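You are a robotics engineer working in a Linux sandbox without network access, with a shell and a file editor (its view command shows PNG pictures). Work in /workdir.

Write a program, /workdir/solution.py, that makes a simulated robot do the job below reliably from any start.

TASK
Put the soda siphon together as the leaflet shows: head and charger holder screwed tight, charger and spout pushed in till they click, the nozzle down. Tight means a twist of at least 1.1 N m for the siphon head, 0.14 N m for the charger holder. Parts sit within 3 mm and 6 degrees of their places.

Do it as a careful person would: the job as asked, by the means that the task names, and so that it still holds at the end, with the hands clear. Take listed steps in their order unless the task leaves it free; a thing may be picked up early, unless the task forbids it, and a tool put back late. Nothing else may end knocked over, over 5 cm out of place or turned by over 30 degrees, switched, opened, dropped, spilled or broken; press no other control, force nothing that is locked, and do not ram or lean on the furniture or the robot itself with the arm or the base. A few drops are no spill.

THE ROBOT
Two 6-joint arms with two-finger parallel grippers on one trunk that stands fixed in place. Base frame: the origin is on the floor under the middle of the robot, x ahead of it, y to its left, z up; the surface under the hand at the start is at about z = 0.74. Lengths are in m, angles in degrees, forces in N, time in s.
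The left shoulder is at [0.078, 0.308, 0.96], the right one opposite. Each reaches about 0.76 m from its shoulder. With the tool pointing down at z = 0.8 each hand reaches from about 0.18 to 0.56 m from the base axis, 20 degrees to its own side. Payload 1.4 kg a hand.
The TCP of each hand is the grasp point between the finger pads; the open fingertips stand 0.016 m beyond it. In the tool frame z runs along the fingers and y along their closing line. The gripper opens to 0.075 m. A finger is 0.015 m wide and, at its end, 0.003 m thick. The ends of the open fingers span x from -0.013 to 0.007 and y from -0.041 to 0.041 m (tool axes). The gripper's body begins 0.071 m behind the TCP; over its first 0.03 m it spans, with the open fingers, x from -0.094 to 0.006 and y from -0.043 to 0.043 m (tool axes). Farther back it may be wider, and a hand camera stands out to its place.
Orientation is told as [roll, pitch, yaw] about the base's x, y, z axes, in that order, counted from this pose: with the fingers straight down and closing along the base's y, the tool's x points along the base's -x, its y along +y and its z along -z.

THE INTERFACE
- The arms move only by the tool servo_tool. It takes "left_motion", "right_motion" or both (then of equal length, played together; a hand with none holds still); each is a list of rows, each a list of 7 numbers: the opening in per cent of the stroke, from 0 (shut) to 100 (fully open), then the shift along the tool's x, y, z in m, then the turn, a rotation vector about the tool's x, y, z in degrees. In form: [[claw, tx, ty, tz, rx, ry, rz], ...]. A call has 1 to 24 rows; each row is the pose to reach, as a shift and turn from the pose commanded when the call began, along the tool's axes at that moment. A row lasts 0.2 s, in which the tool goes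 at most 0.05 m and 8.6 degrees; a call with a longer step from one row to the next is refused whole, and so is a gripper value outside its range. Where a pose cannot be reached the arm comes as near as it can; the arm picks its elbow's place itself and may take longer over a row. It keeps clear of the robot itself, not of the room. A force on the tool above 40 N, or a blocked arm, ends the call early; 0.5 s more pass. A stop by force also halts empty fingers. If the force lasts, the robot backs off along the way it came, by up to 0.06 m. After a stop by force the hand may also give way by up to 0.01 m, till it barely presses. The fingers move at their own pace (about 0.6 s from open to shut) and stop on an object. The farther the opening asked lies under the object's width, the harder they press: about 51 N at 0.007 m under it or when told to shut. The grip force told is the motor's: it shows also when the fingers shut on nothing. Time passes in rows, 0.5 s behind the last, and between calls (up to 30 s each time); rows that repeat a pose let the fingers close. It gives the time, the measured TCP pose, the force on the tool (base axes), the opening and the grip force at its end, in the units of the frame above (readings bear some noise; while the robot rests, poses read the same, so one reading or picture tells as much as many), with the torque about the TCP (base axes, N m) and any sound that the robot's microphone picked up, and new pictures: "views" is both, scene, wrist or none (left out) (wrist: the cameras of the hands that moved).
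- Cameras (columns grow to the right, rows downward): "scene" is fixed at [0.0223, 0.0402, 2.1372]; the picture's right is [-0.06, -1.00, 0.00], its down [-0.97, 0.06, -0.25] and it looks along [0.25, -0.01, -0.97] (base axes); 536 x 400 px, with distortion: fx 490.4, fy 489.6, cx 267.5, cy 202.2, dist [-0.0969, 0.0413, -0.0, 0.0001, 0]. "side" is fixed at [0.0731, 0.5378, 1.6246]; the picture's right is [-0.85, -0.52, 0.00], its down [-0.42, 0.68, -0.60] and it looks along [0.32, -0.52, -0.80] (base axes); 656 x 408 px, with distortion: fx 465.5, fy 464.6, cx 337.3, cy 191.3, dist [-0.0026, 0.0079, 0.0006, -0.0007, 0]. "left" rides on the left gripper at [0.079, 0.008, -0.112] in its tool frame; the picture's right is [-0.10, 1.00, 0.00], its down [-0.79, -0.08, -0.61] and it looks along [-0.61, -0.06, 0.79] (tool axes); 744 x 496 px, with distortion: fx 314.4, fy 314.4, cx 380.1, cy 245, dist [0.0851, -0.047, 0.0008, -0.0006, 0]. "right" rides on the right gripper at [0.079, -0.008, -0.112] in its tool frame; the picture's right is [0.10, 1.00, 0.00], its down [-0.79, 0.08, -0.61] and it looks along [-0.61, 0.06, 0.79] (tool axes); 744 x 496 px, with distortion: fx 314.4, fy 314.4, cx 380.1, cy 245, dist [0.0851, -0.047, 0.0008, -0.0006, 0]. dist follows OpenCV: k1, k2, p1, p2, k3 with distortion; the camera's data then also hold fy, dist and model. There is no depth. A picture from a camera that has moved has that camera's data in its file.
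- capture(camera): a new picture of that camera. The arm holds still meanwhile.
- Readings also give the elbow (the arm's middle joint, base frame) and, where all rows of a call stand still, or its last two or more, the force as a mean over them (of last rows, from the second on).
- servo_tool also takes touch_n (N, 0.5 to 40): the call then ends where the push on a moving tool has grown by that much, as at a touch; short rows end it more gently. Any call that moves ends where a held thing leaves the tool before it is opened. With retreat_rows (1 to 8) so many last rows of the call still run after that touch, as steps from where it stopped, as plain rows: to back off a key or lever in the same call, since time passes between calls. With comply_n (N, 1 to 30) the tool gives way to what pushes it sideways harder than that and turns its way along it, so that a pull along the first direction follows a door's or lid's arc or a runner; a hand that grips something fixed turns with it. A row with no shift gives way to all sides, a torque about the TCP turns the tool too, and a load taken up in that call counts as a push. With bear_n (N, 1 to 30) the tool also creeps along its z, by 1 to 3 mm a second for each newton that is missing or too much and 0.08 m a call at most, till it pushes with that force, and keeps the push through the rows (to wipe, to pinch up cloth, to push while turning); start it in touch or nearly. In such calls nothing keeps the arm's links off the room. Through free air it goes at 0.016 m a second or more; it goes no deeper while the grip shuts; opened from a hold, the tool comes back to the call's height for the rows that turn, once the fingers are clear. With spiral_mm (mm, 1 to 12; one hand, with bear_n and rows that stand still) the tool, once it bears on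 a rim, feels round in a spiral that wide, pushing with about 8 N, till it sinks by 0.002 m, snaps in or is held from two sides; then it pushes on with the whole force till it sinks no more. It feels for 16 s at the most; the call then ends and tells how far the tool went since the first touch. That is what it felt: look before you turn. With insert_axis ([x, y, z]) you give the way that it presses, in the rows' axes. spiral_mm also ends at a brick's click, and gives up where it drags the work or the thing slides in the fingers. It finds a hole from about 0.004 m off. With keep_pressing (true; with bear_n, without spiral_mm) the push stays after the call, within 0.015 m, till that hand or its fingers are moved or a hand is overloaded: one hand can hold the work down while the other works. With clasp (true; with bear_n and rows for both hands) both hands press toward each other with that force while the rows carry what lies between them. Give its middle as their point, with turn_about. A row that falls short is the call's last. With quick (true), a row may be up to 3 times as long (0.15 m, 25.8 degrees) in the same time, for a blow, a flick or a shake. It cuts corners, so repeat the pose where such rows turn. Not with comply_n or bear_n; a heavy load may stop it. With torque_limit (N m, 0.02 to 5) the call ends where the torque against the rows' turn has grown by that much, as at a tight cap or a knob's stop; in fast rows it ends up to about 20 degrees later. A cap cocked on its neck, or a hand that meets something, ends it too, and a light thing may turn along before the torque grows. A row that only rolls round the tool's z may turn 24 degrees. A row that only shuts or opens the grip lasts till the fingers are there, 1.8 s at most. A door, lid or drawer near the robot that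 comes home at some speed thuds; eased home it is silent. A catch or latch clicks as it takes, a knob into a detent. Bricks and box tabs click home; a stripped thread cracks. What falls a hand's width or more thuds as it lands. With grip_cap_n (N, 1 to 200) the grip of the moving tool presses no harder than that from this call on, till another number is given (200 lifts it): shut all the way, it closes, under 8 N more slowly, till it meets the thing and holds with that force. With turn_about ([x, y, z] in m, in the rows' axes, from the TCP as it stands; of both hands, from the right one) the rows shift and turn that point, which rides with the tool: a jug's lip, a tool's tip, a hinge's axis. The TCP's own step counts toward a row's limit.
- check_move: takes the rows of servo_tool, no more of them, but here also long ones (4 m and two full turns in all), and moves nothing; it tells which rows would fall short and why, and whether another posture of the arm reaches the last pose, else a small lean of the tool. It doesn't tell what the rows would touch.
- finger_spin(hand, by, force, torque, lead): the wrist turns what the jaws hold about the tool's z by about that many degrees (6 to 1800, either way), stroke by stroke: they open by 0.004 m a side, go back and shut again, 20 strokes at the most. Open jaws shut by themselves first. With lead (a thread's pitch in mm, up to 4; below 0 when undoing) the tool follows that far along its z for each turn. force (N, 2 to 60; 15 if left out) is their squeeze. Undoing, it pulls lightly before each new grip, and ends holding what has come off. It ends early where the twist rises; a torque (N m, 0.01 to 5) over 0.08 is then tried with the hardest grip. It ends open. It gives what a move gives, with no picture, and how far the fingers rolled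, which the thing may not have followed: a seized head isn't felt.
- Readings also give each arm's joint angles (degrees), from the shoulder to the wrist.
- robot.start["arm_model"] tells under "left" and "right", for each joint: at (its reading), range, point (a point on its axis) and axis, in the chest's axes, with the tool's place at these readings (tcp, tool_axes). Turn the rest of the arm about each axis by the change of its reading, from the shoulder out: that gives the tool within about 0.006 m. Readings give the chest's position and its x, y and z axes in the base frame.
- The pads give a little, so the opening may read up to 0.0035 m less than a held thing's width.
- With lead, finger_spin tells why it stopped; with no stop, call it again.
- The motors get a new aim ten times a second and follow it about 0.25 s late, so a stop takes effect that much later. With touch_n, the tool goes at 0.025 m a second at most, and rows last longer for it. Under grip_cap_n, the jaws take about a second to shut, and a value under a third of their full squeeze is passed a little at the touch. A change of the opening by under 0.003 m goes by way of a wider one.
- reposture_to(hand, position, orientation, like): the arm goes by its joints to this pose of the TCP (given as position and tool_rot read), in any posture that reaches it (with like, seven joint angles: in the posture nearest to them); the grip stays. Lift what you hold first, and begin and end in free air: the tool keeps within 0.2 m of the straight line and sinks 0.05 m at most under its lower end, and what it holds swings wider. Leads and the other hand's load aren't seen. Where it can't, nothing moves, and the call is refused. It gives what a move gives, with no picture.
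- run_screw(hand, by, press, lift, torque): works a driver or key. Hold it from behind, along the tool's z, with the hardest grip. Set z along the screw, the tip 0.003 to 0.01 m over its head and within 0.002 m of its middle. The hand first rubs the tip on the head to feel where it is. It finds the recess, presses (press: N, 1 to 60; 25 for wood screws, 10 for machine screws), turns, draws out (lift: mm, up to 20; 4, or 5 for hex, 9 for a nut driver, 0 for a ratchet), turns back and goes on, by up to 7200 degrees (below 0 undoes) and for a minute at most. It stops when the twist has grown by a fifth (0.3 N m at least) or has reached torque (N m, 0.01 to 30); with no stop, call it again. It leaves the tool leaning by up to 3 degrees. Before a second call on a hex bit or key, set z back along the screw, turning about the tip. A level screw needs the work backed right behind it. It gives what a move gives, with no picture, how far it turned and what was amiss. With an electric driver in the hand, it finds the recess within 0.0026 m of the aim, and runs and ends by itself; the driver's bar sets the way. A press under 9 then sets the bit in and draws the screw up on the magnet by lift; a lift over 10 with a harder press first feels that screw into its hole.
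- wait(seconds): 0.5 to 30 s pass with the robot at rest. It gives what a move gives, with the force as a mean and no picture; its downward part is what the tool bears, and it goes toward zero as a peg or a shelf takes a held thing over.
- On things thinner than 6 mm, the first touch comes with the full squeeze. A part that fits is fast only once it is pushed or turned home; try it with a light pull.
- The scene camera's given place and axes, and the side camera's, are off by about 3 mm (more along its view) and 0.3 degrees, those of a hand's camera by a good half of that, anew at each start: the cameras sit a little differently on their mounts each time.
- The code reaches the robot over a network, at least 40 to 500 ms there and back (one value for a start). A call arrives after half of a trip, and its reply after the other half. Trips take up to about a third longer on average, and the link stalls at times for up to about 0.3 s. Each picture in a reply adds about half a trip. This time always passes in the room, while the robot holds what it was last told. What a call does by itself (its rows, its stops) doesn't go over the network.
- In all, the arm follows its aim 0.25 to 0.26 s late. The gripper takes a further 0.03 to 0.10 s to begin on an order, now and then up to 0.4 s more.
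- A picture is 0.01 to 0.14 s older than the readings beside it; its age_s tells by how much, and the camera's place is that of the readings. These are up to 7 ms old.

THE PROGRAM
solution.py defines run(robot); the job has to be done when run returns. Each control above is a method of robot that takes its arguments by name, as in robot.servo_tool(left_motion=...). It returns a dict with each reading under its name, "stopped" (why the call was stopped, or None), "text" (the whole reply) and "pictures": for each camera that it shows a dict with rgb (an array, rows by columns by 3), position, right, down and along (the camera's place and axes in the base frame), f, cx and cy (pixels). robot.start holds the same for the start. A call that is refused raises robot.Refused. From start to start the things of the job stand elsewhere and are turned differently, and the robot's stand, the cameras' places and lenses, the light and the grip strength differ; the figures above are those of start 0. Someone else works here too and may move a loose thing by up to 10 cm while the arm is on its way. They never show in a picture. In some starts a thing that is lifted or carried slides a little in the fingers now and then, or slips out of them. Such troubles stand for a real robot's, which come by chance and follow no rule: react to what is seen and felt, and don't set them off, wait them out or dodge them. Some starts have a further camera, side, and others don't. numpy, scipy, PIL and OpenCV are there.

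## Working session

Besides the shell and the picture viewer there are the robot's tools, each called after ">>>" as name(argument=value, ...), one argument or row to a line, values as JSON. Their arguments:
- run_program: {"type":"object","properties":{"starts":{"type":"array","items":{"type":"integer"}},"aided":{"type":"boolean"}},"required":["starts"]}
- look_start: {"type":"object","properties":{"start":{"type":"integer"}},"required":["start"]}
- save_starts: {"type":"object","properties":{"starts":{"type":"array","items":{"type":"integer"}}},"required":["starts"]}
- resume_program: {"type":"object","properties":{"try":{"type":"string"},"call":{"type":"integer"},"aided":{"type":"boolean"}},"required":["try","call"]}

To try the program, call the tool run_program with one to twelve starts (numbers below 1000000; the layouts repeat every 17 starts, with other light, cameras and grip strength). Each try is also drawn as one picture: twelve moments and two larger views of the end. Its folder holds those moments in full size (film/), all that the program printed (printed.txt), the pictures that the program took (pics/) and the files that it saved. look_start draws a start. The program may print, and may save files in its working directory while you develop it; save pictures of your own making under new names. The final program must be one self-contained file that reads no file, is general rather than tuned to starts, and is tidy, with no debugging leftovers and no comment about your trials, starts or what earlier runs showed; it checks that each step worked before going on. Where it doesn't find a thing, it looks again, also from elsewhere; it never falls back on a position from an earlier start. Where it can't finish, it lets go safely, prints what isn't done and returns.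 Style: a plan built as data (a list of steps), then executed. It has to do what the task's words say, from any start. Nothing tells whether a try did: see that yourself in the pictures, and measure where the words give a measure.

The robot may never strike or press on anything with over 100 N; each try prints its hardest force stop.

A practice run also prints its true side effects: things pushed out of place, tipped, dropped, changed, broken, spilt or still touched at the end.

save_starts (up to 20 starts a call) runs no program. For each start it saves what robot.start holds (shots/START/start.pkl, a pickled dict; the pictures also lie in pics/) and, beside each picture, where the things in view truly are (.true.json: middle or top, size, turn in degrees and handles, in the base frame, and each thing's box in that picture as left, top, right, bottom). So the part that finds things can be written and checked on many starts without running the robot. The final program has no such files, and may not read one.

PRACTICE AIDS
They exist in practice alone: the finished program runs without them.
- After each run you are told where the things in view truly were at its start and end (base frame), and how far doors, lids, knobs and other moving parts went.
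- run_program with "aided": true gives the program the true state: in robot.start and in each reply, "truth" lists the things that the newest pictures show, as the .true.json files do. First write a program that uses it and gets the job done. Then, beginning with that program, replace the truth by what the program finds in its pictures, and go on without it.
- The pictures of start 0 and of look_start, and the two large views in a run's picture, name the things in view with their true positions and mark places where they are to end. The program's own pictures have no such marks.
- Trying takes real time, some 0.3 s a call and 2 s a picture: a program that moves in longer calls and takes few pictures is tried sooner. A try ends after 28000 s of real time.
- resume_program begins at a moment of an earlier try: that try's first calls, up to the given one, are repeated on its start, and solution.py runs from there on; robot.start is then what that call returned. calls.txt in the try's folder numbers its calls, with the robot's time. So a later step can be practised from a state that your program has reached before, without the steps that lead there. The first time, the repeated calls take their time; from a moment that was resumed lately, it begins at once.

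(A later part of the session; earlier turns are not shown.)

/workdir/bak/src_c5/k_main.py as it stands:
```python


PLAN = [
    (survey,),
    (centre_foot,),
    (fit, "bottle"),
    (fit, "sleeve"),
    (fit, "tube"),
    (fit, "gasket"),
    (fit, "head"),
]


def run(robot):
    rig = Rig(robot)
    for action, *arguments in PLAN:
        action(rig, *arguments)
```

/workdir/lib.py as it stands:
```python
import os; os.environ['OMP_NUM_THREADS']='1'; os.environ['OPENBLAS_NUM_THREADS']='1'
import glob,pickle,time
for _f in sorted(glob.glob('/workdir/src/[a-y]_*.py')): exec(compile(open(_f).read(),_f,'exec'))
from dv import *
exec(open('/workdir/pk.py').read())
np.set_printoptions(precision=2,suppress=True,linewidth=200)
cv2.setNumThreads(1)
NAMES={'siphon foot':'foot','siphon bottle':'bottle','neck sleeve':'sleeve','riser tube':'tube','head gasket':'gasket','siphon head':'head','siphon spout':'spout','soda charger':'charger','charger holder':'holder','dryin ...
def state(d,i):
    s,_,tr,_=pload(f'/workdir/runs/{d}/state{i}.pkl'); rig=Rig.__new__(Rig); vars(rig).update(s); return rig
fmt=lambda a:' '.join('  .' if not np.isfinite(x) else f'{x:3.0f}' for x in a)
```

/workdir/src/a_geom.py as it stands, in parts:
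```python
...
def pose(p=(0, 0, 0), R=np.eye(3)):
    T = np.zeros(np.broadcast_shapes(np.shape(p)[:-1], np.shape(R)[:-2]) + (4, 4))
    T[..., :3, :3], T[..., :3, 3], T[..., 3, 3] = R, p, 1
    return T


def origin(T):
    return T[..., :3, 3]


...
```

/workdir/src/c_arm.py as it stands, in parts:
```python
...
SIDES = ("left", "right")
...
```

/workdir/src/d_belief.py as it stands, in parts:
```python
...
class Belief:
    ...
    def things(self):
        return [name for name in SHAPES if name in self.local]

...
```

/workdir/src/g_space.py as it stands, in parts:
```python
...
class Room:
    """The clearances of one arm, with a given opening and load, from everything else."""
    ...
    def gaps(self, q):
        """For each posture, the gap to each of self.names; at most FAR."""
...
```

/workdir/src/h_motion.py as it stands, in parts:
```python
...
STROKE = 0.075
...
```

```bash
cd /workdir; cat src/j_job.py src/k_main.py
```

```text
# ---------------------------------------------------------------- looking round

SURVEY = [(0.25, 0.32, 0, 0), (0.38, 0.33, 12, 0), (0.38, 0.17, 15, 30), (0.26, 0.13, 0, 10)]
RESTLESS = spread((0.25, 0.25, 0.02), (0.02, 0.02, 0.1))
PUSHED = spread((2.5, 2.5, 0.1), (0.1, 0.1, 2))
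SLIPPED = spread(1.2, (2, 5, 2))


def park(rig, side):
    """A free hand goes out of the way."""
    goal = rig.belief.posture(side, PARKED[side])[0]
    if side not in rig.grips and effort(rig.belief.q[side], goal) > 8:
        rig.travel(side, goal)


def survey(rig):
    """Both hands photograph the table in turn."""
    belief, shots = rig.belief, []
    for side in sorted(SIDES, key=lambda s: -abs(belief.pose(s)[1, 3])):
        park(rig, side)
    for side in SIDES:
        for x, y, tilt, yaw in SURVEY:
            tool = pose((x, y * OUTWARD[side], 0.99), tool_turns([tilt], [-yaw * OUTWARD[side]])[0])
            rig.travel(side, belief.posture(side, tool)[0])
            shots.append(Shot(rig.eyes, side, rig.picture(side)))
        park(rig, side)
    read_survey(rig.eyes, shots)
    rig.missing = {name: origin(belief.pose("leaflet")) - 0.18 * X for name in MARKS if name not in belief.local}


def look(rig, side, name=None):
    """Takes a picture and brings the belief up to date. Tells whether the thing named is seen, or None if unsure."""
    belief = rig.belief
    view = rig.eyes.view(side, rig.picture(side))
    for thing in belief.things():
        if belief.parent[thing] is None and thing != "leaflet":
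            belief.loosen(thing, RESTLESS)
    rig.eyes.track_fingers(view)
    seen = rig.eyes.track_all(view)
    return name and (seen[name] or rig.eyes.track_widely(view, name) or seen[name])


def locate(rig, name):
    """Looks for a thing from one place after another, first where it last was."""
    belief, last, shots = rig.belief, rig.missing[name], []
    hold(rig, None)
    middle = origin(belief.pose("leaflet")) - 0.18 * X
    places = [middle + (x, y, 0) for x in (-0.1, 0.08) for y in np.arange(-0.3, 0.31, 0.12)]
    for place in [np.r_[last[:2], TABLE]] + sorted(places, key=lambda p: norm(p - last)):
        points = place + np.array(box((-0.04, 0.04), (-0.04, 0.04), (0.02,)))
        side = min(SIDES, key=lambda s: -place[1] * OUTWARD[s])
        if not shots:
            for hand in SIDES:
                rise(rig, hand)
        park(rig, OTHER[side])
        q = viewpoint(rig, side, points, distances=(0.33, 0.4), tilts=(8, 22, 35))
        if q is not None:
            rig.travel(side, q)
            shots.append(Shot(rig.eyes, side, rig.picture(side)))
            rig.eyes.track_all(shots[-1].recall(rig.eyes))
            if len(shots) > 1 and find_in_shots(rig.eyes, shots[:-4:-1], name):
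                del rig.missing[name]
                return
    raise Trouble(f"the {name} is nowhere to be seen")


def rise(rig, side):
    """A low hand goes straight up, as far as there is room."""
    hand, room = rig.belief.pose(side), Room(rig.belief, rig.widths, side)
    goals = rig.belief.eased(side, shifted(hand, np.arange(0.03, 0.97 - hand[2, 3], 0.03)[:, None] * Z))
    if len(goals):
        free = np.isfinite(np.cumsum(rate(room, goals[:, None])))
        if free.any():
            rig.go(side, goals[free][-1])


# ---------------------------------------------------------------- taking and putting

def grasp(rig, side, name, grip, taken):
    """Brings the open hand to a part, watching it, and shuts the fingers on it."""
    belief = rig.belief
    tool = lambda back: backed(belief.pose(name) @ taken, back)
    rig.claw[side] = grip.opening() / STROKE * 100
    rig.travel(side, belief.posture(side, belief.eased(side, tool(STAND_OFF)))[0])
    belief.loosen(belief.root(name), PUSHED)
    for back, pace in ((0.012, 0.35), (0, 0.2)):
        expected, seen = origin(tool(0)), look(rig, side, name)
        if seen is False or (back and not seen):
            back_off(rig, side)
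            if belief.parent[name] is None:
                rig.lose(name)
            raise Trouble(f"the {name} is not where it was")
        if norm(origin(tool(0)) - expected) > 0.02:
            raise Trouble(f"the {name} has moved")
        rig.go(side, belief.eased(side, tool(back)) if back else tool(0), pace)
    rig.trim(side, tool(0), 1.2, tries=3)
    rig.grip(side, 0)
    if not -5 < rig.widths[side] / MM - grip.width < 3.5:
        let_go(rig, side, grip.opening())
        raise Trouble(f"the fingers did not close on the {name}")
    rig.grips[side] = grip


def back_off(rig, side):
    hand = rig.belief.pose(side)
    for goal in (rig.belief.eased(side, backed(hand, 0.04)), shifted(hand, 0.04 * Z)):
        if rig.belief.posture(side, goal)[1] > 0:
            return rig.go(side, goal, 0.3)


def let_go(rig, side, width):
    rig.grips.pop(side, None)
    rig.grip(side, width)
    back_off(rig, side)


def hold(rig, grip):
    """The helping hand steadies the siphon with this grip; with None it lets go."""
    belief = rig.belief
    if rig.grips.get(HELPER) is grip or belief.load(HELPER):
        return
    if HELPER in rig.grips:
        let_go(rig, HELPER, rig.grips[HELPER].opening())
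    if grip:
        cost, taken = choose_hold(rig, grip)
        if not np.isfinite(cost):
            raise Trouble("the helping hand cannot get at the siphon")
        park(rig, WORKER)
        grasp(rig, HELPER, "bottle", grip, taken)
    belief.loosen("foot", PUSHED)
    belief.loosen("bottle", spread((0.5, 0.5, 0.1), 0.7))
    look(rig, HELPER)


def take(rig, name, choice):
    """Lifts a part."""
    belief, side, grip = rig.belief, choice.side, choice.grip
    if not np.isfinite(choice.cost):
        raise Trouble(f"no hand can take the {name} to its place")
    park(rig, OTHER[side])
    belief.local[name] = belief.local[name] @ choice.spin
    grasp(rig, side, name, grip, choice.grasp)
    lift, middle = LIFT + bool(belief.parent[name]) * PARTS[name].entry * MM, apply(choice.grasp, grip.middle())
    belief.attach(name, side)
    belief.loosen(name, spread((0.7, 3, 0.5), (2, 1, 2)), middle)
    belief.tie(name, side, middle, (0, 0, 0), [1], 0.3)
    rig.go(side, shifted(belief.pose(side), lift * Z), pace=0.3)
    check_hold(rig, side)


def check_hold(rig, side):
    """Sees how the part lies in the fingers now."""
    belief, name = rig.belief, rig.belief.load(side)
    belief.loosen(name, SLIPPED, apply(inverse(belief.local[name]), rig.grips[side].middle()))
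    look(rig, side, name)


def rate_held(rig, side, goals, entry):
    name = rig.belief.load(side)
    return rate_placings(rig, side, name, rig.grips[side], inverse(rig.belief.local[name])[None], goals, entry)[0]


def hover(rig, side, frame, seats, entry):
    """Carries a held part to just before the best of its seats; returns the tool's pose as a function of the way left."""
    belief, name = rig.belief, rig.belief.load(side)
    cost = rate_held(rig, side, belief.pose(frame) @ seats, entry)
    if not np.isfinite(cost.min()):
        raise Trouble(f"the {name} cannot be put down as it is held")
    chosen = seats[cost.argmin()]
    out = -np.array(PARTS[name].way) if entry else axes(chosen).T @ Z
    tool = lambda left: belief.pose(frame) @ chosen @ pose(out * left * MM) @ inverse(belief.local[name])
    rig.travel(side, belief.posture(side, tool(entry + HOVER / MM))[0])
    if frame:
        belief.loosen(belief.root(frame), PUSHED)
    check_hold(rig, side)
    return tool


def set_down(rig, side, goals):
    """Puts a held part on the table."""
    belief, name = rig.belief, rig.belief.load(side)
    tool = hover(rig, side, None, goals, 0)
    rig.go(side, tool(4), pace=0.3)
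    rig.go(side, tool(-1), pace=0.15, free=False)
    belief.attach(name, None)
    let_go(rig, side, (rig.grips[side].width + 12) * MM)
    belief.loosen(name, spread(2, 3))
    if goals[0][2, 2] > 0.99:
        belief.tie(name, None, (0, 0, 0), (0, 0, TABLE), [2], 0.1, (Z, Z), 0.1)
    if look(rig, side, name) is False:
        rig.lose(name)
        raise Trouble(f"the {name} did not stay where it was put")


def move(rig, name, goals):
    """Puts a part elsewhere on the table."""
    choice = choose(rig, name, goals)
    take(rig, name, choice)
    set_down(rig, choice.side, goals)


# ---------------------------------------------------------------- fitting

def doubt_across(belief, name):
    """The covariance of a part's leading end against its base, across its way and in the room's axes."""
    part = PARTS[name]
    way = rotate(axes(part.seat), part.way)
    across = axes(belief.pose(part.base)) @ (np.eye(3) - np.outer(way, way))
    return across @ belief.doubt(name, part.base) @ across.T


def watch(rig, side, name, later):
    """A free hand goes where its camera shows best how a part meets its base."""
    belief = rig.belief
    if side in rig.grips:
        return
    points = np.array([origin(belief.pose(name)), apply(belief.pose(name), SHAPES[name].centre)])
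    doubt = doubt_across(belief, name)
    q = viewpoint(rig, side, points, doubt * (3 * MM) ** 2 / np.trace(doubt), belief.stack(PARTS[name].base), later)
    if q is not None:
        rig.claw[side] = 100.0
        rig.travel(side, q)
        look(rig, side)


def line_up(rig, side, name, tool):
    """Moves and looks until the part's leading end is right before its seat."""
    belief, part, other = rig.belief, PARTS[name], OTHER[side]
    way, left = rotate(axes(belief.pose(name)), part.way), part.entry + 4
    watch(rig, other, name, belief.posture(side, tool(0))[0])
    rig.go(side, tool(left), pace=0.3)
    for slack in np.linspace(1, 1.6, 7):
        rig.trim(side, tool(left), part.play / 4, origin(belief.local[name]), way, tries=4)
        look(rig, side, name)
        look(rig, other)
        off, angle = rig.miss(side, tool(left), origin(belief.local[name]))
        if np.sqrt(np.linalg.eigvalsh(doubt_across(belief, name))[-1]) > slack * (0.35 + part.play / 3.5) * MM:
            watch(rig, other, name, belief.posture(side, tool(0))[0])
        elif norm(cross(off, way)) < slack * part.play / 2.5 and angle < 2 * slack:
            return
    raise Trouble(f"the {name} does not line up with its place")


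def enter(rig, side, name, tool):
    """Leads the part home, seeing on the way that it does go in."""
    belief, part = rig.belief, PARTS[name]
    for left, pace in ((part.entry - 8, 0.12), (part.over, 0.25)):
        rig.go(side, tool(left), pace, free=False)
        belief.loosen(name, SLIPPED / 9, apply(inverse(belief.local[name]), rig.grips[side].middle()))
        look(rig, side)
        look(rig, OTHER[side])
        off = apply(inverse(belief.pose(part.base) @ part.seat), origin(belief.pose(name))) / MM
        if -off @ part.way > max(left, 0) + 5 or (left > part.over and norm(cross(off, np.array(part.way))) > part.play + 2):
            raise Trouble(f"the {name} does not go in")


def press_home(rig, side, name):
    """Pushes harder and harder until the part clicks, while the other hand pushes back."""
    belief, other = rig.belief, OTHER[side]
    way, at = rotate(axes(belief.pose(name)), PARTS[name].way), origin(belief.pose(name))
    slack = {hand: rig.drives[hand].command for hand in SIDES}
    for push in np.arange(3, 19, 3)[:, None] * way:
        clicked = "snap" in rig.heard
        back = rig.strain(other, -push, at) + rig.strain(other, push * Z, origin(belief.pose("bottle")))
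        if not rig.ramp({side: slack[side] + rig.strain(side, push, at), other: slack[other] + back}) or clicked:
            break
    rig.ramp({side: belief.q[side] + rig.drives[side].trail[:, 0], other: slack[other]})
    if "snap" not in rig.heard:
        raise Trouble(f"the {name} does not click")


def settle(belief, name, rows=(0, 1, 2)):
    """The part is known to sit on its base."""
    part = PARTS[name]
    mouth = -np.array(part.way) * part.entry * MM
    belief.tie(name, part.base, mouth, apply(part.seat, mouth), list(rows), 0.7, (Z, Z), 1.0)


def insert(rig, side, name):
    """Puts a held part on its base, and sees that it sits there."""
    belief, part = rig.belief, PARTS[name]
    tool = hover(rig, side, part.base, part.seats(), part.entry)
    try:
        line_up(rig, side, name, tool)
        rig.heard = ""
        enter(rig, side, name, tool)
        if part.snaps:
            press_home(rig, side, name)
    except Trouble:
        if belief.load(side):
            rig.go(side, tool(part.entry + 10), pace=0.2)
        raise
    belief.attach(name, part.base)
    let_go(rig, side, (rig.grips[side].width + 12) * MM)
    belief.local[name] = belief.local[name] @ pose(np.array(part.way) * max(part.over, 0) * 0.7 * MM)
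    belief.loosen(name, spread((0.7, 0.7, 2 + part.over / 3), 2), -np.array(part.way) * part.entry * MM)
    if not part.snaps:
        if not any([look(rig, side, name), look(rig, OTHER[side], name)]):
            rig.lose(name)
        if not seated(belief, name):
            raise Trouble(f"the {name} does not sit in its place")
    settle(belief, name)


# ---------------------------------------------------------------- screwing

def wind(rig, name, thread, degrees):
    """Turns a gripped part clockwise along its thread until it is tight, or by so many degrees.
    Returns how far it went before it began to bind, and the greatest twist."""
    belief, drive, sense = rig.belief, rig.drives[WORKER], np.sign(degrees)
    hand, axis = belief.pose(WORKER), pose(origin(belief.pose(name)))

    def postures(angles):
        screw = pose(-np.outer(2 + thread.pitch * angles / 360, Z) * MM, turn(Z, -sense * angles))
        return belief.posture(WORKER, axis @ screw @ inverse(axis) @ hand)[0]

    aim, went, careful, twists = 0.0, 0.0, 0, [0.0]
    while aim < abs(degrees) and max(twists) < thread.aim and np.sum(np.array(twists) > thread.enough) < 5:
        last, aim = aim, min(aim + (thread.step if careful else 50), abs(degrees))
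        if careful:
            done = rig.ramp({WORKER: drive.command + np.diff(postures(np.array([last, aim])), axis=0)[0]})
        else:
            done = rig.follow(WORKER, postures(np.linspace(last, aim, 6)[1:]), 0.6, free=False,
                              torque_limit=thread.snug + 0.04)
        turned = (40 - sense * np.degrees(angle_about(Z, hand[:3, 1], belief.pose(WORKER)[:3, 1]))) % 360 - 40
        twists.append(rig.reply[WORKER + "_ft_torque"][2] - drive.edge(1)[5] * STIFFNESS[5])
        careful = 3 if not done or twists[-1] > thread.snug else max(careful - 1, 0)
        aim = aim if done else max(turned, last + 1)
        went = turned if max(twists[:-1]) < 0.5 else went
    return sense * went, max(twists)


def stroke(rig, name, thread, wanted):
    """Takes hold of a part on its thread, turns it and lets go; returns the greatest twist."""
    belief = rig.belief
    taken, degrees = choose_stroke(rig, name, thread.grip, wanted)
    grasp(rig, WORKER, name, thread.grip, taken)
    turned, twist = wind(rig, name, thread, degrees)
    rig.relax(WORKER)
    sunk = min(thread.pitch * turned / 360, max(off_seat(belief, name)[0] + thread.travel, 0))
    belief.local[name] = belief.local[name] @ seat(0, 0, -sunk, -turned)
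    belief.loosen(name, spread((0.3, 0.3, 0.7), (0.5, 0.5, 4 + 6 * twist)))
    belief.loosen("foot", PUSHED)
    settle(belief, name, (0, 1))
    let_go(rig, WORKER, thread.grip.opening())
    look(rig, WORKER, name)
    return twist


# ---------------------------------------------------------------- the steps

def find_all(rig):
    for name in list(rig.missing):
        locate(rig, name)


def place_foot(rig):
    """Clears a spot that both hands reach well, and stands the foot on it."""
    belief = rig.belief
    rig.spot, in_the_way = choose_spot(belief)
    for name in in_the_way:
        move(rig, name, free_place(rig, name))
    if norm(rig.spot - origin(belief.pose("foot"))) > 0.008:
        move(rig, "foot", pose(rig.spot) @ SPINS)
    if norm(rig.spot - origin(belief.pose("foot"))) > 0.012:
        raise Trouble("the foot is not on its spot")


def fit(rig, name):
    """Brings a part to its seat, by way of another place on the table if no one grasp will do."""
    belief, part = rig.belief, PARTS[name]
    sides = (WORKER,) if part.hold else SIDES
    seats = lambda: belief.pose(part.base) @ part.seats()
    if belief.parent[name] in SIDES and not np.isfinite(rate_held(rig, belief.parent[name], seats(), part.entry).min()):
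        set_down(rig, belief.parent[name], free_place(rig, name, sides))
    if belief.parent[name] not in SIDES:
        if seated(belief, name) and not part.snaps:
            return
        if choose(rig, name, seats(), part.entry, sides).cost > 25:
            hold(rig, None)
            move(rig, name, free_place(rig, name, sides))
        hold(rig, part.hold)
        take(rig, name, choose(rig, name, seats(), part.entry, sides))
    insert(rig, belief.parent[name], name)


def screw(rig, name):
    """Turns a part, stroke by stroke, until it is tight and all the way down."""
    thread = THREADS[name]
    hold(rig, thread.hold)
    if not any(stroke(rig, name, thread, 360) >= thread.enough for _ in range(14)):
        raise Trouble(f"the {name} does not get tight")
    look(rig, HELPER)
    if not seated(rig.belief, name, thread.travel):
        raise Trouble(f"the {name} binds before it is down")


def swivel(rig):
    """Turns the whole siphon until its lever points to the helping hand, which then can hold it by the collar."""
    belief = rig.belief
    hold(rig, None)
    park(rig, HELPER)
    along = (belief.pose("bottle") @ choose_hold(rig, COLLAR, without=["head"])[1])[:3, 2]
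    yaw = np.clip(np.degrees(np.arctan2(along[0], -along[1])), -55, -25)
    for _ in range(4):
        by = (yaw_of(belief.pose("head")) - yaw + 180) % 360 - 180
        if abs(by) < 7:
            return
        stroke(rig, "head", dataclasses.replace(THREADS["head"], pitch=0), by)
    raise Trouble("the siphon does not turn")


def stand_clear(rig):
    hold(rig, None)
    for side in SIDES:
        park(rig, side)


def tidy_up(rig, keep=()):
    """After a mishap: the hands give up what the step does not need, and what is lost is looked for."""
    belief = rig.belief
    for side, grip in list(rig.grips.items()):
        if belief.load(side) and belief.load(side) not in keep:
            set_down(rig, side, free_place(rig, belief.load(side)))
        elif side == WORKER and not belief.load(side):
            rig.relax(side)
            let_go(rig, side, grip.opening())
    find_all(rig)


PLAN = [
    ("look over the table", survey),
    ("stand the foot in the middle", place_foot),
    ("set the bottle in the foot", fit, "bottle"),
    ("put the sleeve in the neck", fit, "sleeve"),
    ("put the riser tube in", fit, "tube"),
    ("lay the gasket on the tube", fit, "gasket"),
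    ("set the head on the bottle", fit, "head"),
    ("screw the head tight", screw, "head"),
    ("turn the siphon toward the hands", swivel),
    ("push the spout in", fit, "spout"),
    ("push the charger in", fit, "charger"),
    ("set the holder over the charger", fit, "holder"),
    ("screw the holder tight", screw, "holder"),
    ("take the hands away", stand_clear),
]
TRIES = 6


def attempt(rig, action, arguments):
    """Tries a step until it works; False if it does not."""
    for _ in range(TRIES):
        try:
            tidy_up(rig, arguments)
            action(rig, *arguments)
            return True
        except Trouble as trouble:
            print(f"Trouble: {trouble}.")
    return False


def run(robot):
    rig = Rig(robot)
    for number, (_, action, *arguments) in enumerate(PLAN):
        if not attempt(rig, action, arguments):
            rig.missing.clear()
            attempt(rig, stand_clear, ())
            print("Not done:", "; ".join(step[0] for step in PLAN[number:]))
            return
    print("The siphon is put together.")
```

```bash
cd /workdir; ls runs | tail; ls runs/024* | head -30; cat dv.py t17.py t16.py t19.py; cat pk.py
```

```text
018_start9
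019_start9
020_start9
021_start9
022_start9
023_start9
024_start1
024_start10
024_start13
024_start9
runs/024_start1:
calls.pkl
calls.txt
film
film.png
log.txt
pics
printed.txt
solution.py
state0.pkl
state1.pkl
state2.pkl
state3.pkl
state4.pkl
state4_151.pkl
state4_166.pkl
state5.pkl
state5_198.pkl
state5_205.pkl
state5_211.pkl
state5_217.pkl
state5_223.pkl
state5_229.pkl
v023.jpg
v023.pkl
v025.jpg
v025.pkl
v029.jpg
v029.pkl
v032.jpg
import pickle,glob,numpy as np,cv2
def load(n):
    f=sorted(glob.glob(f'/workdir/runs/{int(n):03d}_*/log.pkl'))[0]
    return pickle.load(open(f,'rb'))
def pics(n,cams=('left','right')):
    st,log=load(n); out=[]
    for name,tag,kw,o in log:
        for c,p in o.get('pictures',{}).items():
            if c in cams: out.append((c,p,o,tag))
    return out
def sheet(ims,cols,name):
    ims=list(ims); H=max(i.shape[0] for i in ims); W=max(i.shape[1] for i in ims)
    ims=[np.pad(i,((0,H-i.shape[0]),(0,W-i.shape[1]),(0,0))) for i in ims]
    while len(ims)%cols: ims.append(np.zeros_like(ims[0]))
    cv2.imwrite(name,np.vstack([np.hstack(ims[i:i+cols]) for i in range(0,len(ims),cols)])[...,::-1])
def crop(im,cx,cy,w,h,s=2,flip=True):
    x=int(np.clip(cx-w/2,0,im.shape[1]-w)); y=int(np.clip(cy-h/2,0,im.shape[0]-h))
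    c=cv2.resize(im[y:y+h,x:x+w],None,fx=s,fy=s,interpolation=cv2.INTER_CUBIC)
    return np.ascontiguousarray(c[::-1,::-1]) if flip else c
def load(n,s='*'):
    f=sorted(glob.glob(f'/workdir/runs/{int(n):03d}_start{s}/log.pkl'))[0]
    return pickle.load(open(f,'rb'))
def grid(im,x0,y0,w,h,s,step=20,gamma=0.6):
    c=cv2.resize((255*(im[y0:y0+h,x0:x0+w]/255.)**gamma).astype(np.uint8),None,fx=s,fy=s,interpolation=cv2.INTER_CUBIC)
    for x in range((x0+step-1)//step*step,x0+w,step):
        for y in range((y0+step-1)//step*step,y0+h,step):
            cv2.circle(c,(int((x-x0+.5)*s),int((y-y0+.5)*s)),1,(255,0,0),-1)
        cv2.putText(c,str(x),(int((x-x0+.5)*s)-12,10),0,0.38,(0,0,255),1)
    for y in range((y0+step-1)//step*step,y0+h,step): cv2.putText(c,str(y),(0,int((y-y0+.5)*s)+4),0,0.38,(0,0,255),1)
    return c
def calls(d):
    f=open(f'/workdir/runs/{d}/calls.pkl','rb'); out=[]
    while True:
        try: out.append(pickle.load(f))
        except EOFError: return out
def plot(series,name,W=1400,h=150):
    ims=[]
    for title,ys in series:
        im=np.full((h,W,3),255,np.uint8); ys=np.atleast_2d(ys); lo,hi=ys.min(),ys.max(); hi=max(hi,lo+1e-9)
        f=lambda y:(h-8-(y-lo)/(hi-lo)*(h-16))
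        cv2.line(im,(0,int(f(0))),(W,int(f(0))),(200,200,200))
        for y,c in zip(ys,[(255,0,0),(0,0,255),(0,150,0),(0,0,0)]):
            p=np.c_[np.linspace(5,W-5,len(y)),f(y)].astype(np.int32); cv2.polylines(im,[p],False,c)
            for u in p: cv2.circle(im,tuple(u.tolist()),1,c,-1)
        cv2.putText(im,f'{title} {lo:.2f}..{hi:.2f}',(5,12),0,0.45,(0,0,0)); im[-1]=0; ims.append(im)
    cv2.imwrite(name,np.vstack(ims)[...,::-1])
# offline dry run of the planner on true layouts
from t7 import *
LEAF={0:(.59,-.07),5:(.56,-.06),9:(.58,-.09)}
def fake(s):
    rig=true_belief(s); rig.grips={}; b=rig.belief
    if 'leaflet' not in b.local: b.put('leaflet',pose((*LEAF[s],TABLE)),spread(0,0))
    return rig
def putat(b,n,T): b.put(n,T,spread(1,1))
def dohold(rig,grip):
    b=rig.belief; rig.grips.pop(HELPER,None); b.moved(HELPER,b.posture(HELPER,PARKED[HELPER])[0]); rig.widths[HELPER]=.075
    if grip is None: return ''
    c,g=choose_hold(rig,grip); T=b.pose('bottle')@g
    if np.isfinite(c): rig.grips[HELPER]=grip; b.moved(HELPER,b.posture(HELPER,T)[0]); rig.widths[HELPER]=grip.width*MM
    return f"H{c:.1f}@{np.degrees(np.arctan2(T[1,2],T[0,2])):.0f}/{degrees_between(T[:3,2],-Z):.0f} "
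def strokes(rig,n):
    b=rig.belief; out=[]; L0=b.local[n]
    for y in range(0,180,30) if n=='head' else [0]:
        b.local[n]=L0@seat(0,0,-4,y)
        try: out.append(int(choose_stroke(rig,n,THREADS[n].grip,360)[1]))
        except Trouble: out.append(0)
    b.local[n]=L0@seat(0,0,-THREADS[n].travel); return f'S{out} '
def dry(s):
    rig=fake(s); b=rig.belief; t0=time.time()
    rig.spot,away=choose_spot(b); line=f'{s:2d} spot {rig.spot[0]*100:.0f},{rig.spot[1]*100:.0f} '
    def mv(n,goals):
        c=choose(rig,n,goals); putat(b,n,goals[0]); return f"mv {n[:4]} {c.side[0]}{c.cost:.1f}>{goals[0][0,3]*100:.0f},{goals[0][1,3]*100:.0f} "
    for n in away: line+=mv(n,free_place(rig,n))
    if norm(rig.spot-origin(b.pose('foot')))>.008: line+=mv('foot',pose(rig.spot)@SPINS)
    line+='| '
    for n in list(PARTS)[1:]:
        p=PARTS[n]; sides=(WORKER,) if p.hold else SIDES
        if n not in b.local: line+=f'{n[:4]} ? '; b.put(n,p.seat,spread(1,1),p.base); continue
        if n=='spout':
            dohold(rig,None); al=(b.pose('bottle')@choose_hold(rig,COLLAR,without=['head'])[1])[:3,2]; y0=np.degrees(np.arctan2(al[0],-al[1])); y=np.clip(y0,-55,-25)
            b.local['head']=b.local['head']@seat(0,0,0,y-yaw_of(b.pose('head'))); line+=f'yaw {y0:.0f} '+dohold(rig,COLLAR)
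        g=b.pose(p.base)@p.seats(); c=choose(rig,n,g,p.entry,sides)
        if c.cost>25:
            line+=f'({c.cost:.0f}) '
            try: line+=mv(n,free_place(rig,n,sides)); c=choose(rig,n,g,p.entry,sides)
            except Trouble as e: line+='NOPLACE '
        line+=f'{n[:4]} {c.side[0]}{tilt(c):.0f}:{c.cost:.0f} '
        b.put(n,p.seat,spread(1,1),p.base)
        if n=='head': line+=dohold(rig,BODY)
        if n in THREADS: line+=strokes(rig,n)
    print(line,f'{time.time()-t0:.0f}s',flush=True)
if __name__=='__main__':
    for s in map(int,sys.argv[1:]): dry(s)
from t7 import *
for s in range(17):
    b=true_belief(s).belief
    print(f'{s:2d}',' '.join(f"{n[:4]} {apply(b.pose(n),SHAPES[n].centre)[0]*100:2.0f},{apply(b.pose(n),SHAPES[n].centre)[1]*100:3.0f}"+('^' if n=='tube' and b.pose(n)[2,2]>.5 else '') if n in b.local else f'{n[:4]}  ?    ' for n in ['foot','bottle','sleeve','tube','gasket','head','spout','charger','holder','block']), 'leaf',(origin(b.pose('leaflet'))[:2]*100).round() if 'leaflet' in b.local else '')
from lib import *
import sys
def joints(d,a,b,side='right',st=None):
    C=calls(d); rig=state(d,st); ch=rig.chains[side]; prev=None; cmd=None
    return C,rig,ch
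if __name__=='__main__':
    d=sys.argv[1]; a,b=int(sys.argv[2]),int(sys.argv[3]); side=sys.argv[4]
    C=calls(d); rig=state(d,sys.argv[5]); ch=rig.chains[side]; cmd=rig.drives[side].command; q=rig.belief.q[side]; n0=pload(f'/workdir/runs/{d}/state{sys.argv[5]}.pkl')[1]
    print('trail',np.degrees(rig.drives[side].trail).T)
    for n,name,kw,rep,qs in C:
        if n<=n0: continue
        if n>b: break
        rows=kw.get(side+'_motion')
        c0=cmd
        if rows:
            T0=ch.frames(cmd)[0]
            for r in rows: cmd=ch.refine(cmd,T0@pose(r[1:4],rot_exp(np.radians(r[4:7]))),6)
        if n>=a and rows: print(n,len(rows),'dcmd',np.degrees(cmd-c0),'dq',np.degrees(qs[side]-q),'lag',np.degrees(cmd-qs[side]))
        q=qs[side]


class _P(pickle.Pickler):
    def persistent_id(self, o):
        if isinstance(o, type) and globals().get(o.__name__) is o and o.__module__ == Rig.__module__: return o.__name__


class _U(pickle.Unpickler):
    def persistent_load(self, n): return globals()[n]


def pdump(o, path):
    with open(path, 'wb') as f: _P(f, 2).dump(o)


def pload(path):
    with open(path, 'rb') as f: return _U(f).load()
```

```bash
cd /workdir; cat runs/024_start13/log.txt | grep -v "go miss" | cut -c1-200 | tail -30; cat > t20.py <<'E'
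from lib import *
import sys
d,tag=sys.argv[1:3]
rig=state(d,tag); b=rig.belief
print('missing',rig.missing,'grips',rig.grips.keys())
for n in b.things(): print(n,b.parent[n],origin(b.pose(n))*1000)
for s in SIDES:
    r=Room(b,rig.widths,s,max(rig.widths[s],rig.claw[s]/100*STROKE))
    print(s,np.degrees(b.q[s]),origin(b.pose(s))*1000,{n:round(g*1000,1) for n,g in zip(r.names,r.gaps(b.q[s])[0]) if g<.045})
E
python3 t20.py 024_start13 $(ls runs/024_start13 | grep 'state1_' | head -1 | sed 's/state//;s/.pkl//')
```

```text
 #64 135s servo l n13 p[ 249.7  346.1 1000.6] F[ 3.9 -0.5  1.9] T[-0.07, -0.08, 0.07] w74.9/0   
 #65 137s servo r n9 p[ 194.8 -220.6  934. ] F[ 3.4 -2.   1.1] T[-0.08, -0.01, 0.05] w75.1/0   right hand out of reach, approached as far as the arm can: row 7 (row 7: the arm would meet the robot's b
 #66 138s servo r n3 p[ 196.2 -218.8  934.5] F[ 2.4 -1.9  1.4] T[-0.07, 0.01, 0.05] w75.1/0   right hand out of reach, approached as far as the arm can: row 1 (row 1: the arm would meet the robot's bo
 #67 139s servo r n3 p[ 196.1 -218.7  934.5] F[ 3.2 -1.1  1.6] T[-0.12, 0.03, 0.06] w75.1/0   right hand out of reach, approached as far as the arm can: row 1 (row 1: the arm would meet the robot's bo
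!! TROUBLE after call 67: the right arm finds no free way < tidy_up find_all locate travel
    foot on None [269.5 -53.3 739.9] tilt 0.1 yaw 0 true [0.273, -0.053, 0.751] z[0.74, 0.762] tilt 0 yaw -178.0
 #68 141s servo r n4 p[ 194.7 -218.1  961.5] F[-0.1 -1.1 -2.5] T[-0.03, -0.06, 0.0] w75.1/0   
 #69 143s servo r n6 p[ 226.9 -163.5  989.5] F[-0.2 -1.3 -3. ] T[0.03, 0.06, 0.06] w75.1/0   
 #71 146s servo r n6 p[ 274.8 -187.4  987.7] F[0.3 0.2 2.8] T[0.07, 0.04, 0.09] w75.1/0   
 #73 149s servo r n11 p[ 247.2 -350.1  999.2] F[-3.5  2.1 -3.8] T[0.06, -0.03, 0.0] w75.1/0   
 #74 153s servo l n12 p[ 327.2   67.4 1014.3] F[-5.3  2.6 -2.6] T[0.13, 0.02, -0.02] w74.9/0   
 #76 157s servo l n12 p[250.2 348.4 999.2] F[ 3.6 -0.5  2.2] T[-0.06, -0.04, 0.05] w74.9/0   
 #77 159s servo r n9 p[ 195.9 -220.8  933.5] F[ 3.2 -2.1  1.8] T[-0.1, 0.04, 0.01] w75.1/0   right hand out of reach, approached as far as the arm can: row 7 (row 7: the arm would meet the robot's bod
 #78 160s servo r n3 p[ 196.  -220.3  933.8] F[ 3.6 -0.8  1.9] T[-0.05, 0.02, 0.01] w75.1/0   right hand out of reach, approached as far as the arm can: row 1 (row 1: the arm would meet the robot's bo
 #79 161s servo r n3 p[ 195.9 -220.3  933.8] F[ 2.2 -0.9  1.6] T[-0.08, 0.05, 0.04] w75.1/0   right hand out of reach, approached as far as the arm can: row 1 (row 1: the arm would meet the robot's bo
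!! TROUBLE after call 79: the right arm finds no free way < tidy_up find_all locate travel
    foot on None [269.5 -53.2 739.9] tilt 0.1 yaw 0 true [0.273, -0.053, 0.751] z[0.74, 0.762] tilt 0 yaw -178.0
 #80 163s servo r n4 p[ 195.8 -220.3  962.8] F[ 0.2 -0.4 -2.5] T[-0.02, -0.02, 0.01] w75.1/0   
 #81 165s servo r n6 p[ 226.8 -161.3  988.9] F[-0.1 -0.9 -2.8] T[0.04, 0.06, 0.06] w75.1/0   
 #83 168s servo r n6 p[ 271.1 -186.8  990. ] F[-3.3  0.8 -2.8] T[0.06, 0.03, 0.06] w75.1/0   
 #85 171s servo r n11 p[ 248.7 -351.8  998.5] F[-3.3  1.9 -3.4] T[0.03, -0.08, -0.02] w75.1/0   
 #86 175s servo l n13 p[ 328.    66.5 1014.9] F[-5.2  3.2 -2.9] T[0.1, 0.02, -0.02] w74.9/0   
 #88 179s servo l n13 p[251.2 348.1 999.1] F[ 3.9 -0.3  2.2] T[-0.05, -0.07, 0.06] w74.9/0   
 #89 181s servo r n9 p[ 194.4 -218.9  934.1] F[ 2.8 -1.3  1.9] T[-0.09, 0.05, 0.03] w75.1/0   right hand out of reach, approached as far as the arm can: row 7 (row 7: the arm would meet the robot's bo
 #90 182s servo r n3 p[ 195.2 -218.   934.3] F[ 3.2 -2.2  1.7] T[-0.12, 0.0, 0.04] w75.1/0   right hand out of reach, approached as far as the arm can: row 1 (row 1: the arm would meet the robot's bod
 #91 183s servo r n3 p[ 195.1 -217.9  934.2] F[ 3.4 -1.3  1.4] T[-0.13, 0.02, 0.08] w75.1/0   right hand out of reach, approached as far as the arm can: row 1 (row 1: the arm would meet the robot's bo
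!! TROUBLE after call 91: the right arm finds no free way < tidy_up find_all locate travel
    foot on None [269.5 -53.2 739.9] tilt 0.1 yaw 0 true [0.273, -0.053, 0.751] z[0.74, 0.762] tilt 0 yaw -178.0
    foot on None [269.5 -53.2 739.9] tilt 0.1 yaw 0 true [0.273, -0.053, 0.751] z[0.74, 0.762] tilt 0 yaw -178.0
== FAILED
missing {'spout': array([ 0.32, -0.05,  0.74])} grips dict_keys([])
foot None [269.91 -53.15 739.93]
bottle None [329.91 100.31 740.06]
sleeve None [251.68  93.22 740.  ]
tube None [409.59  70.83 743.42]
gasket None [ 424.63 -110.69  740.  ]
head None [ 428.56 -382.47  740.01]
charger None [ 195.61 -301.54  740.  ]
holder None [ 180.92 -236.01  740.  ]
block None [ 299.54 -242.41  740.01]
leaflet None [495. -52. 740.]
left [-12.34 -12.45 110.25  75.36  88.48 -11.75] [ 251.12  348.8  1002.43] {}
right [  3.6  -16.19 133.96  62.83  61.18  -3.3 ] [ 197.63 -217.36  932.55] {'plate': np.float64(42.9)}
```

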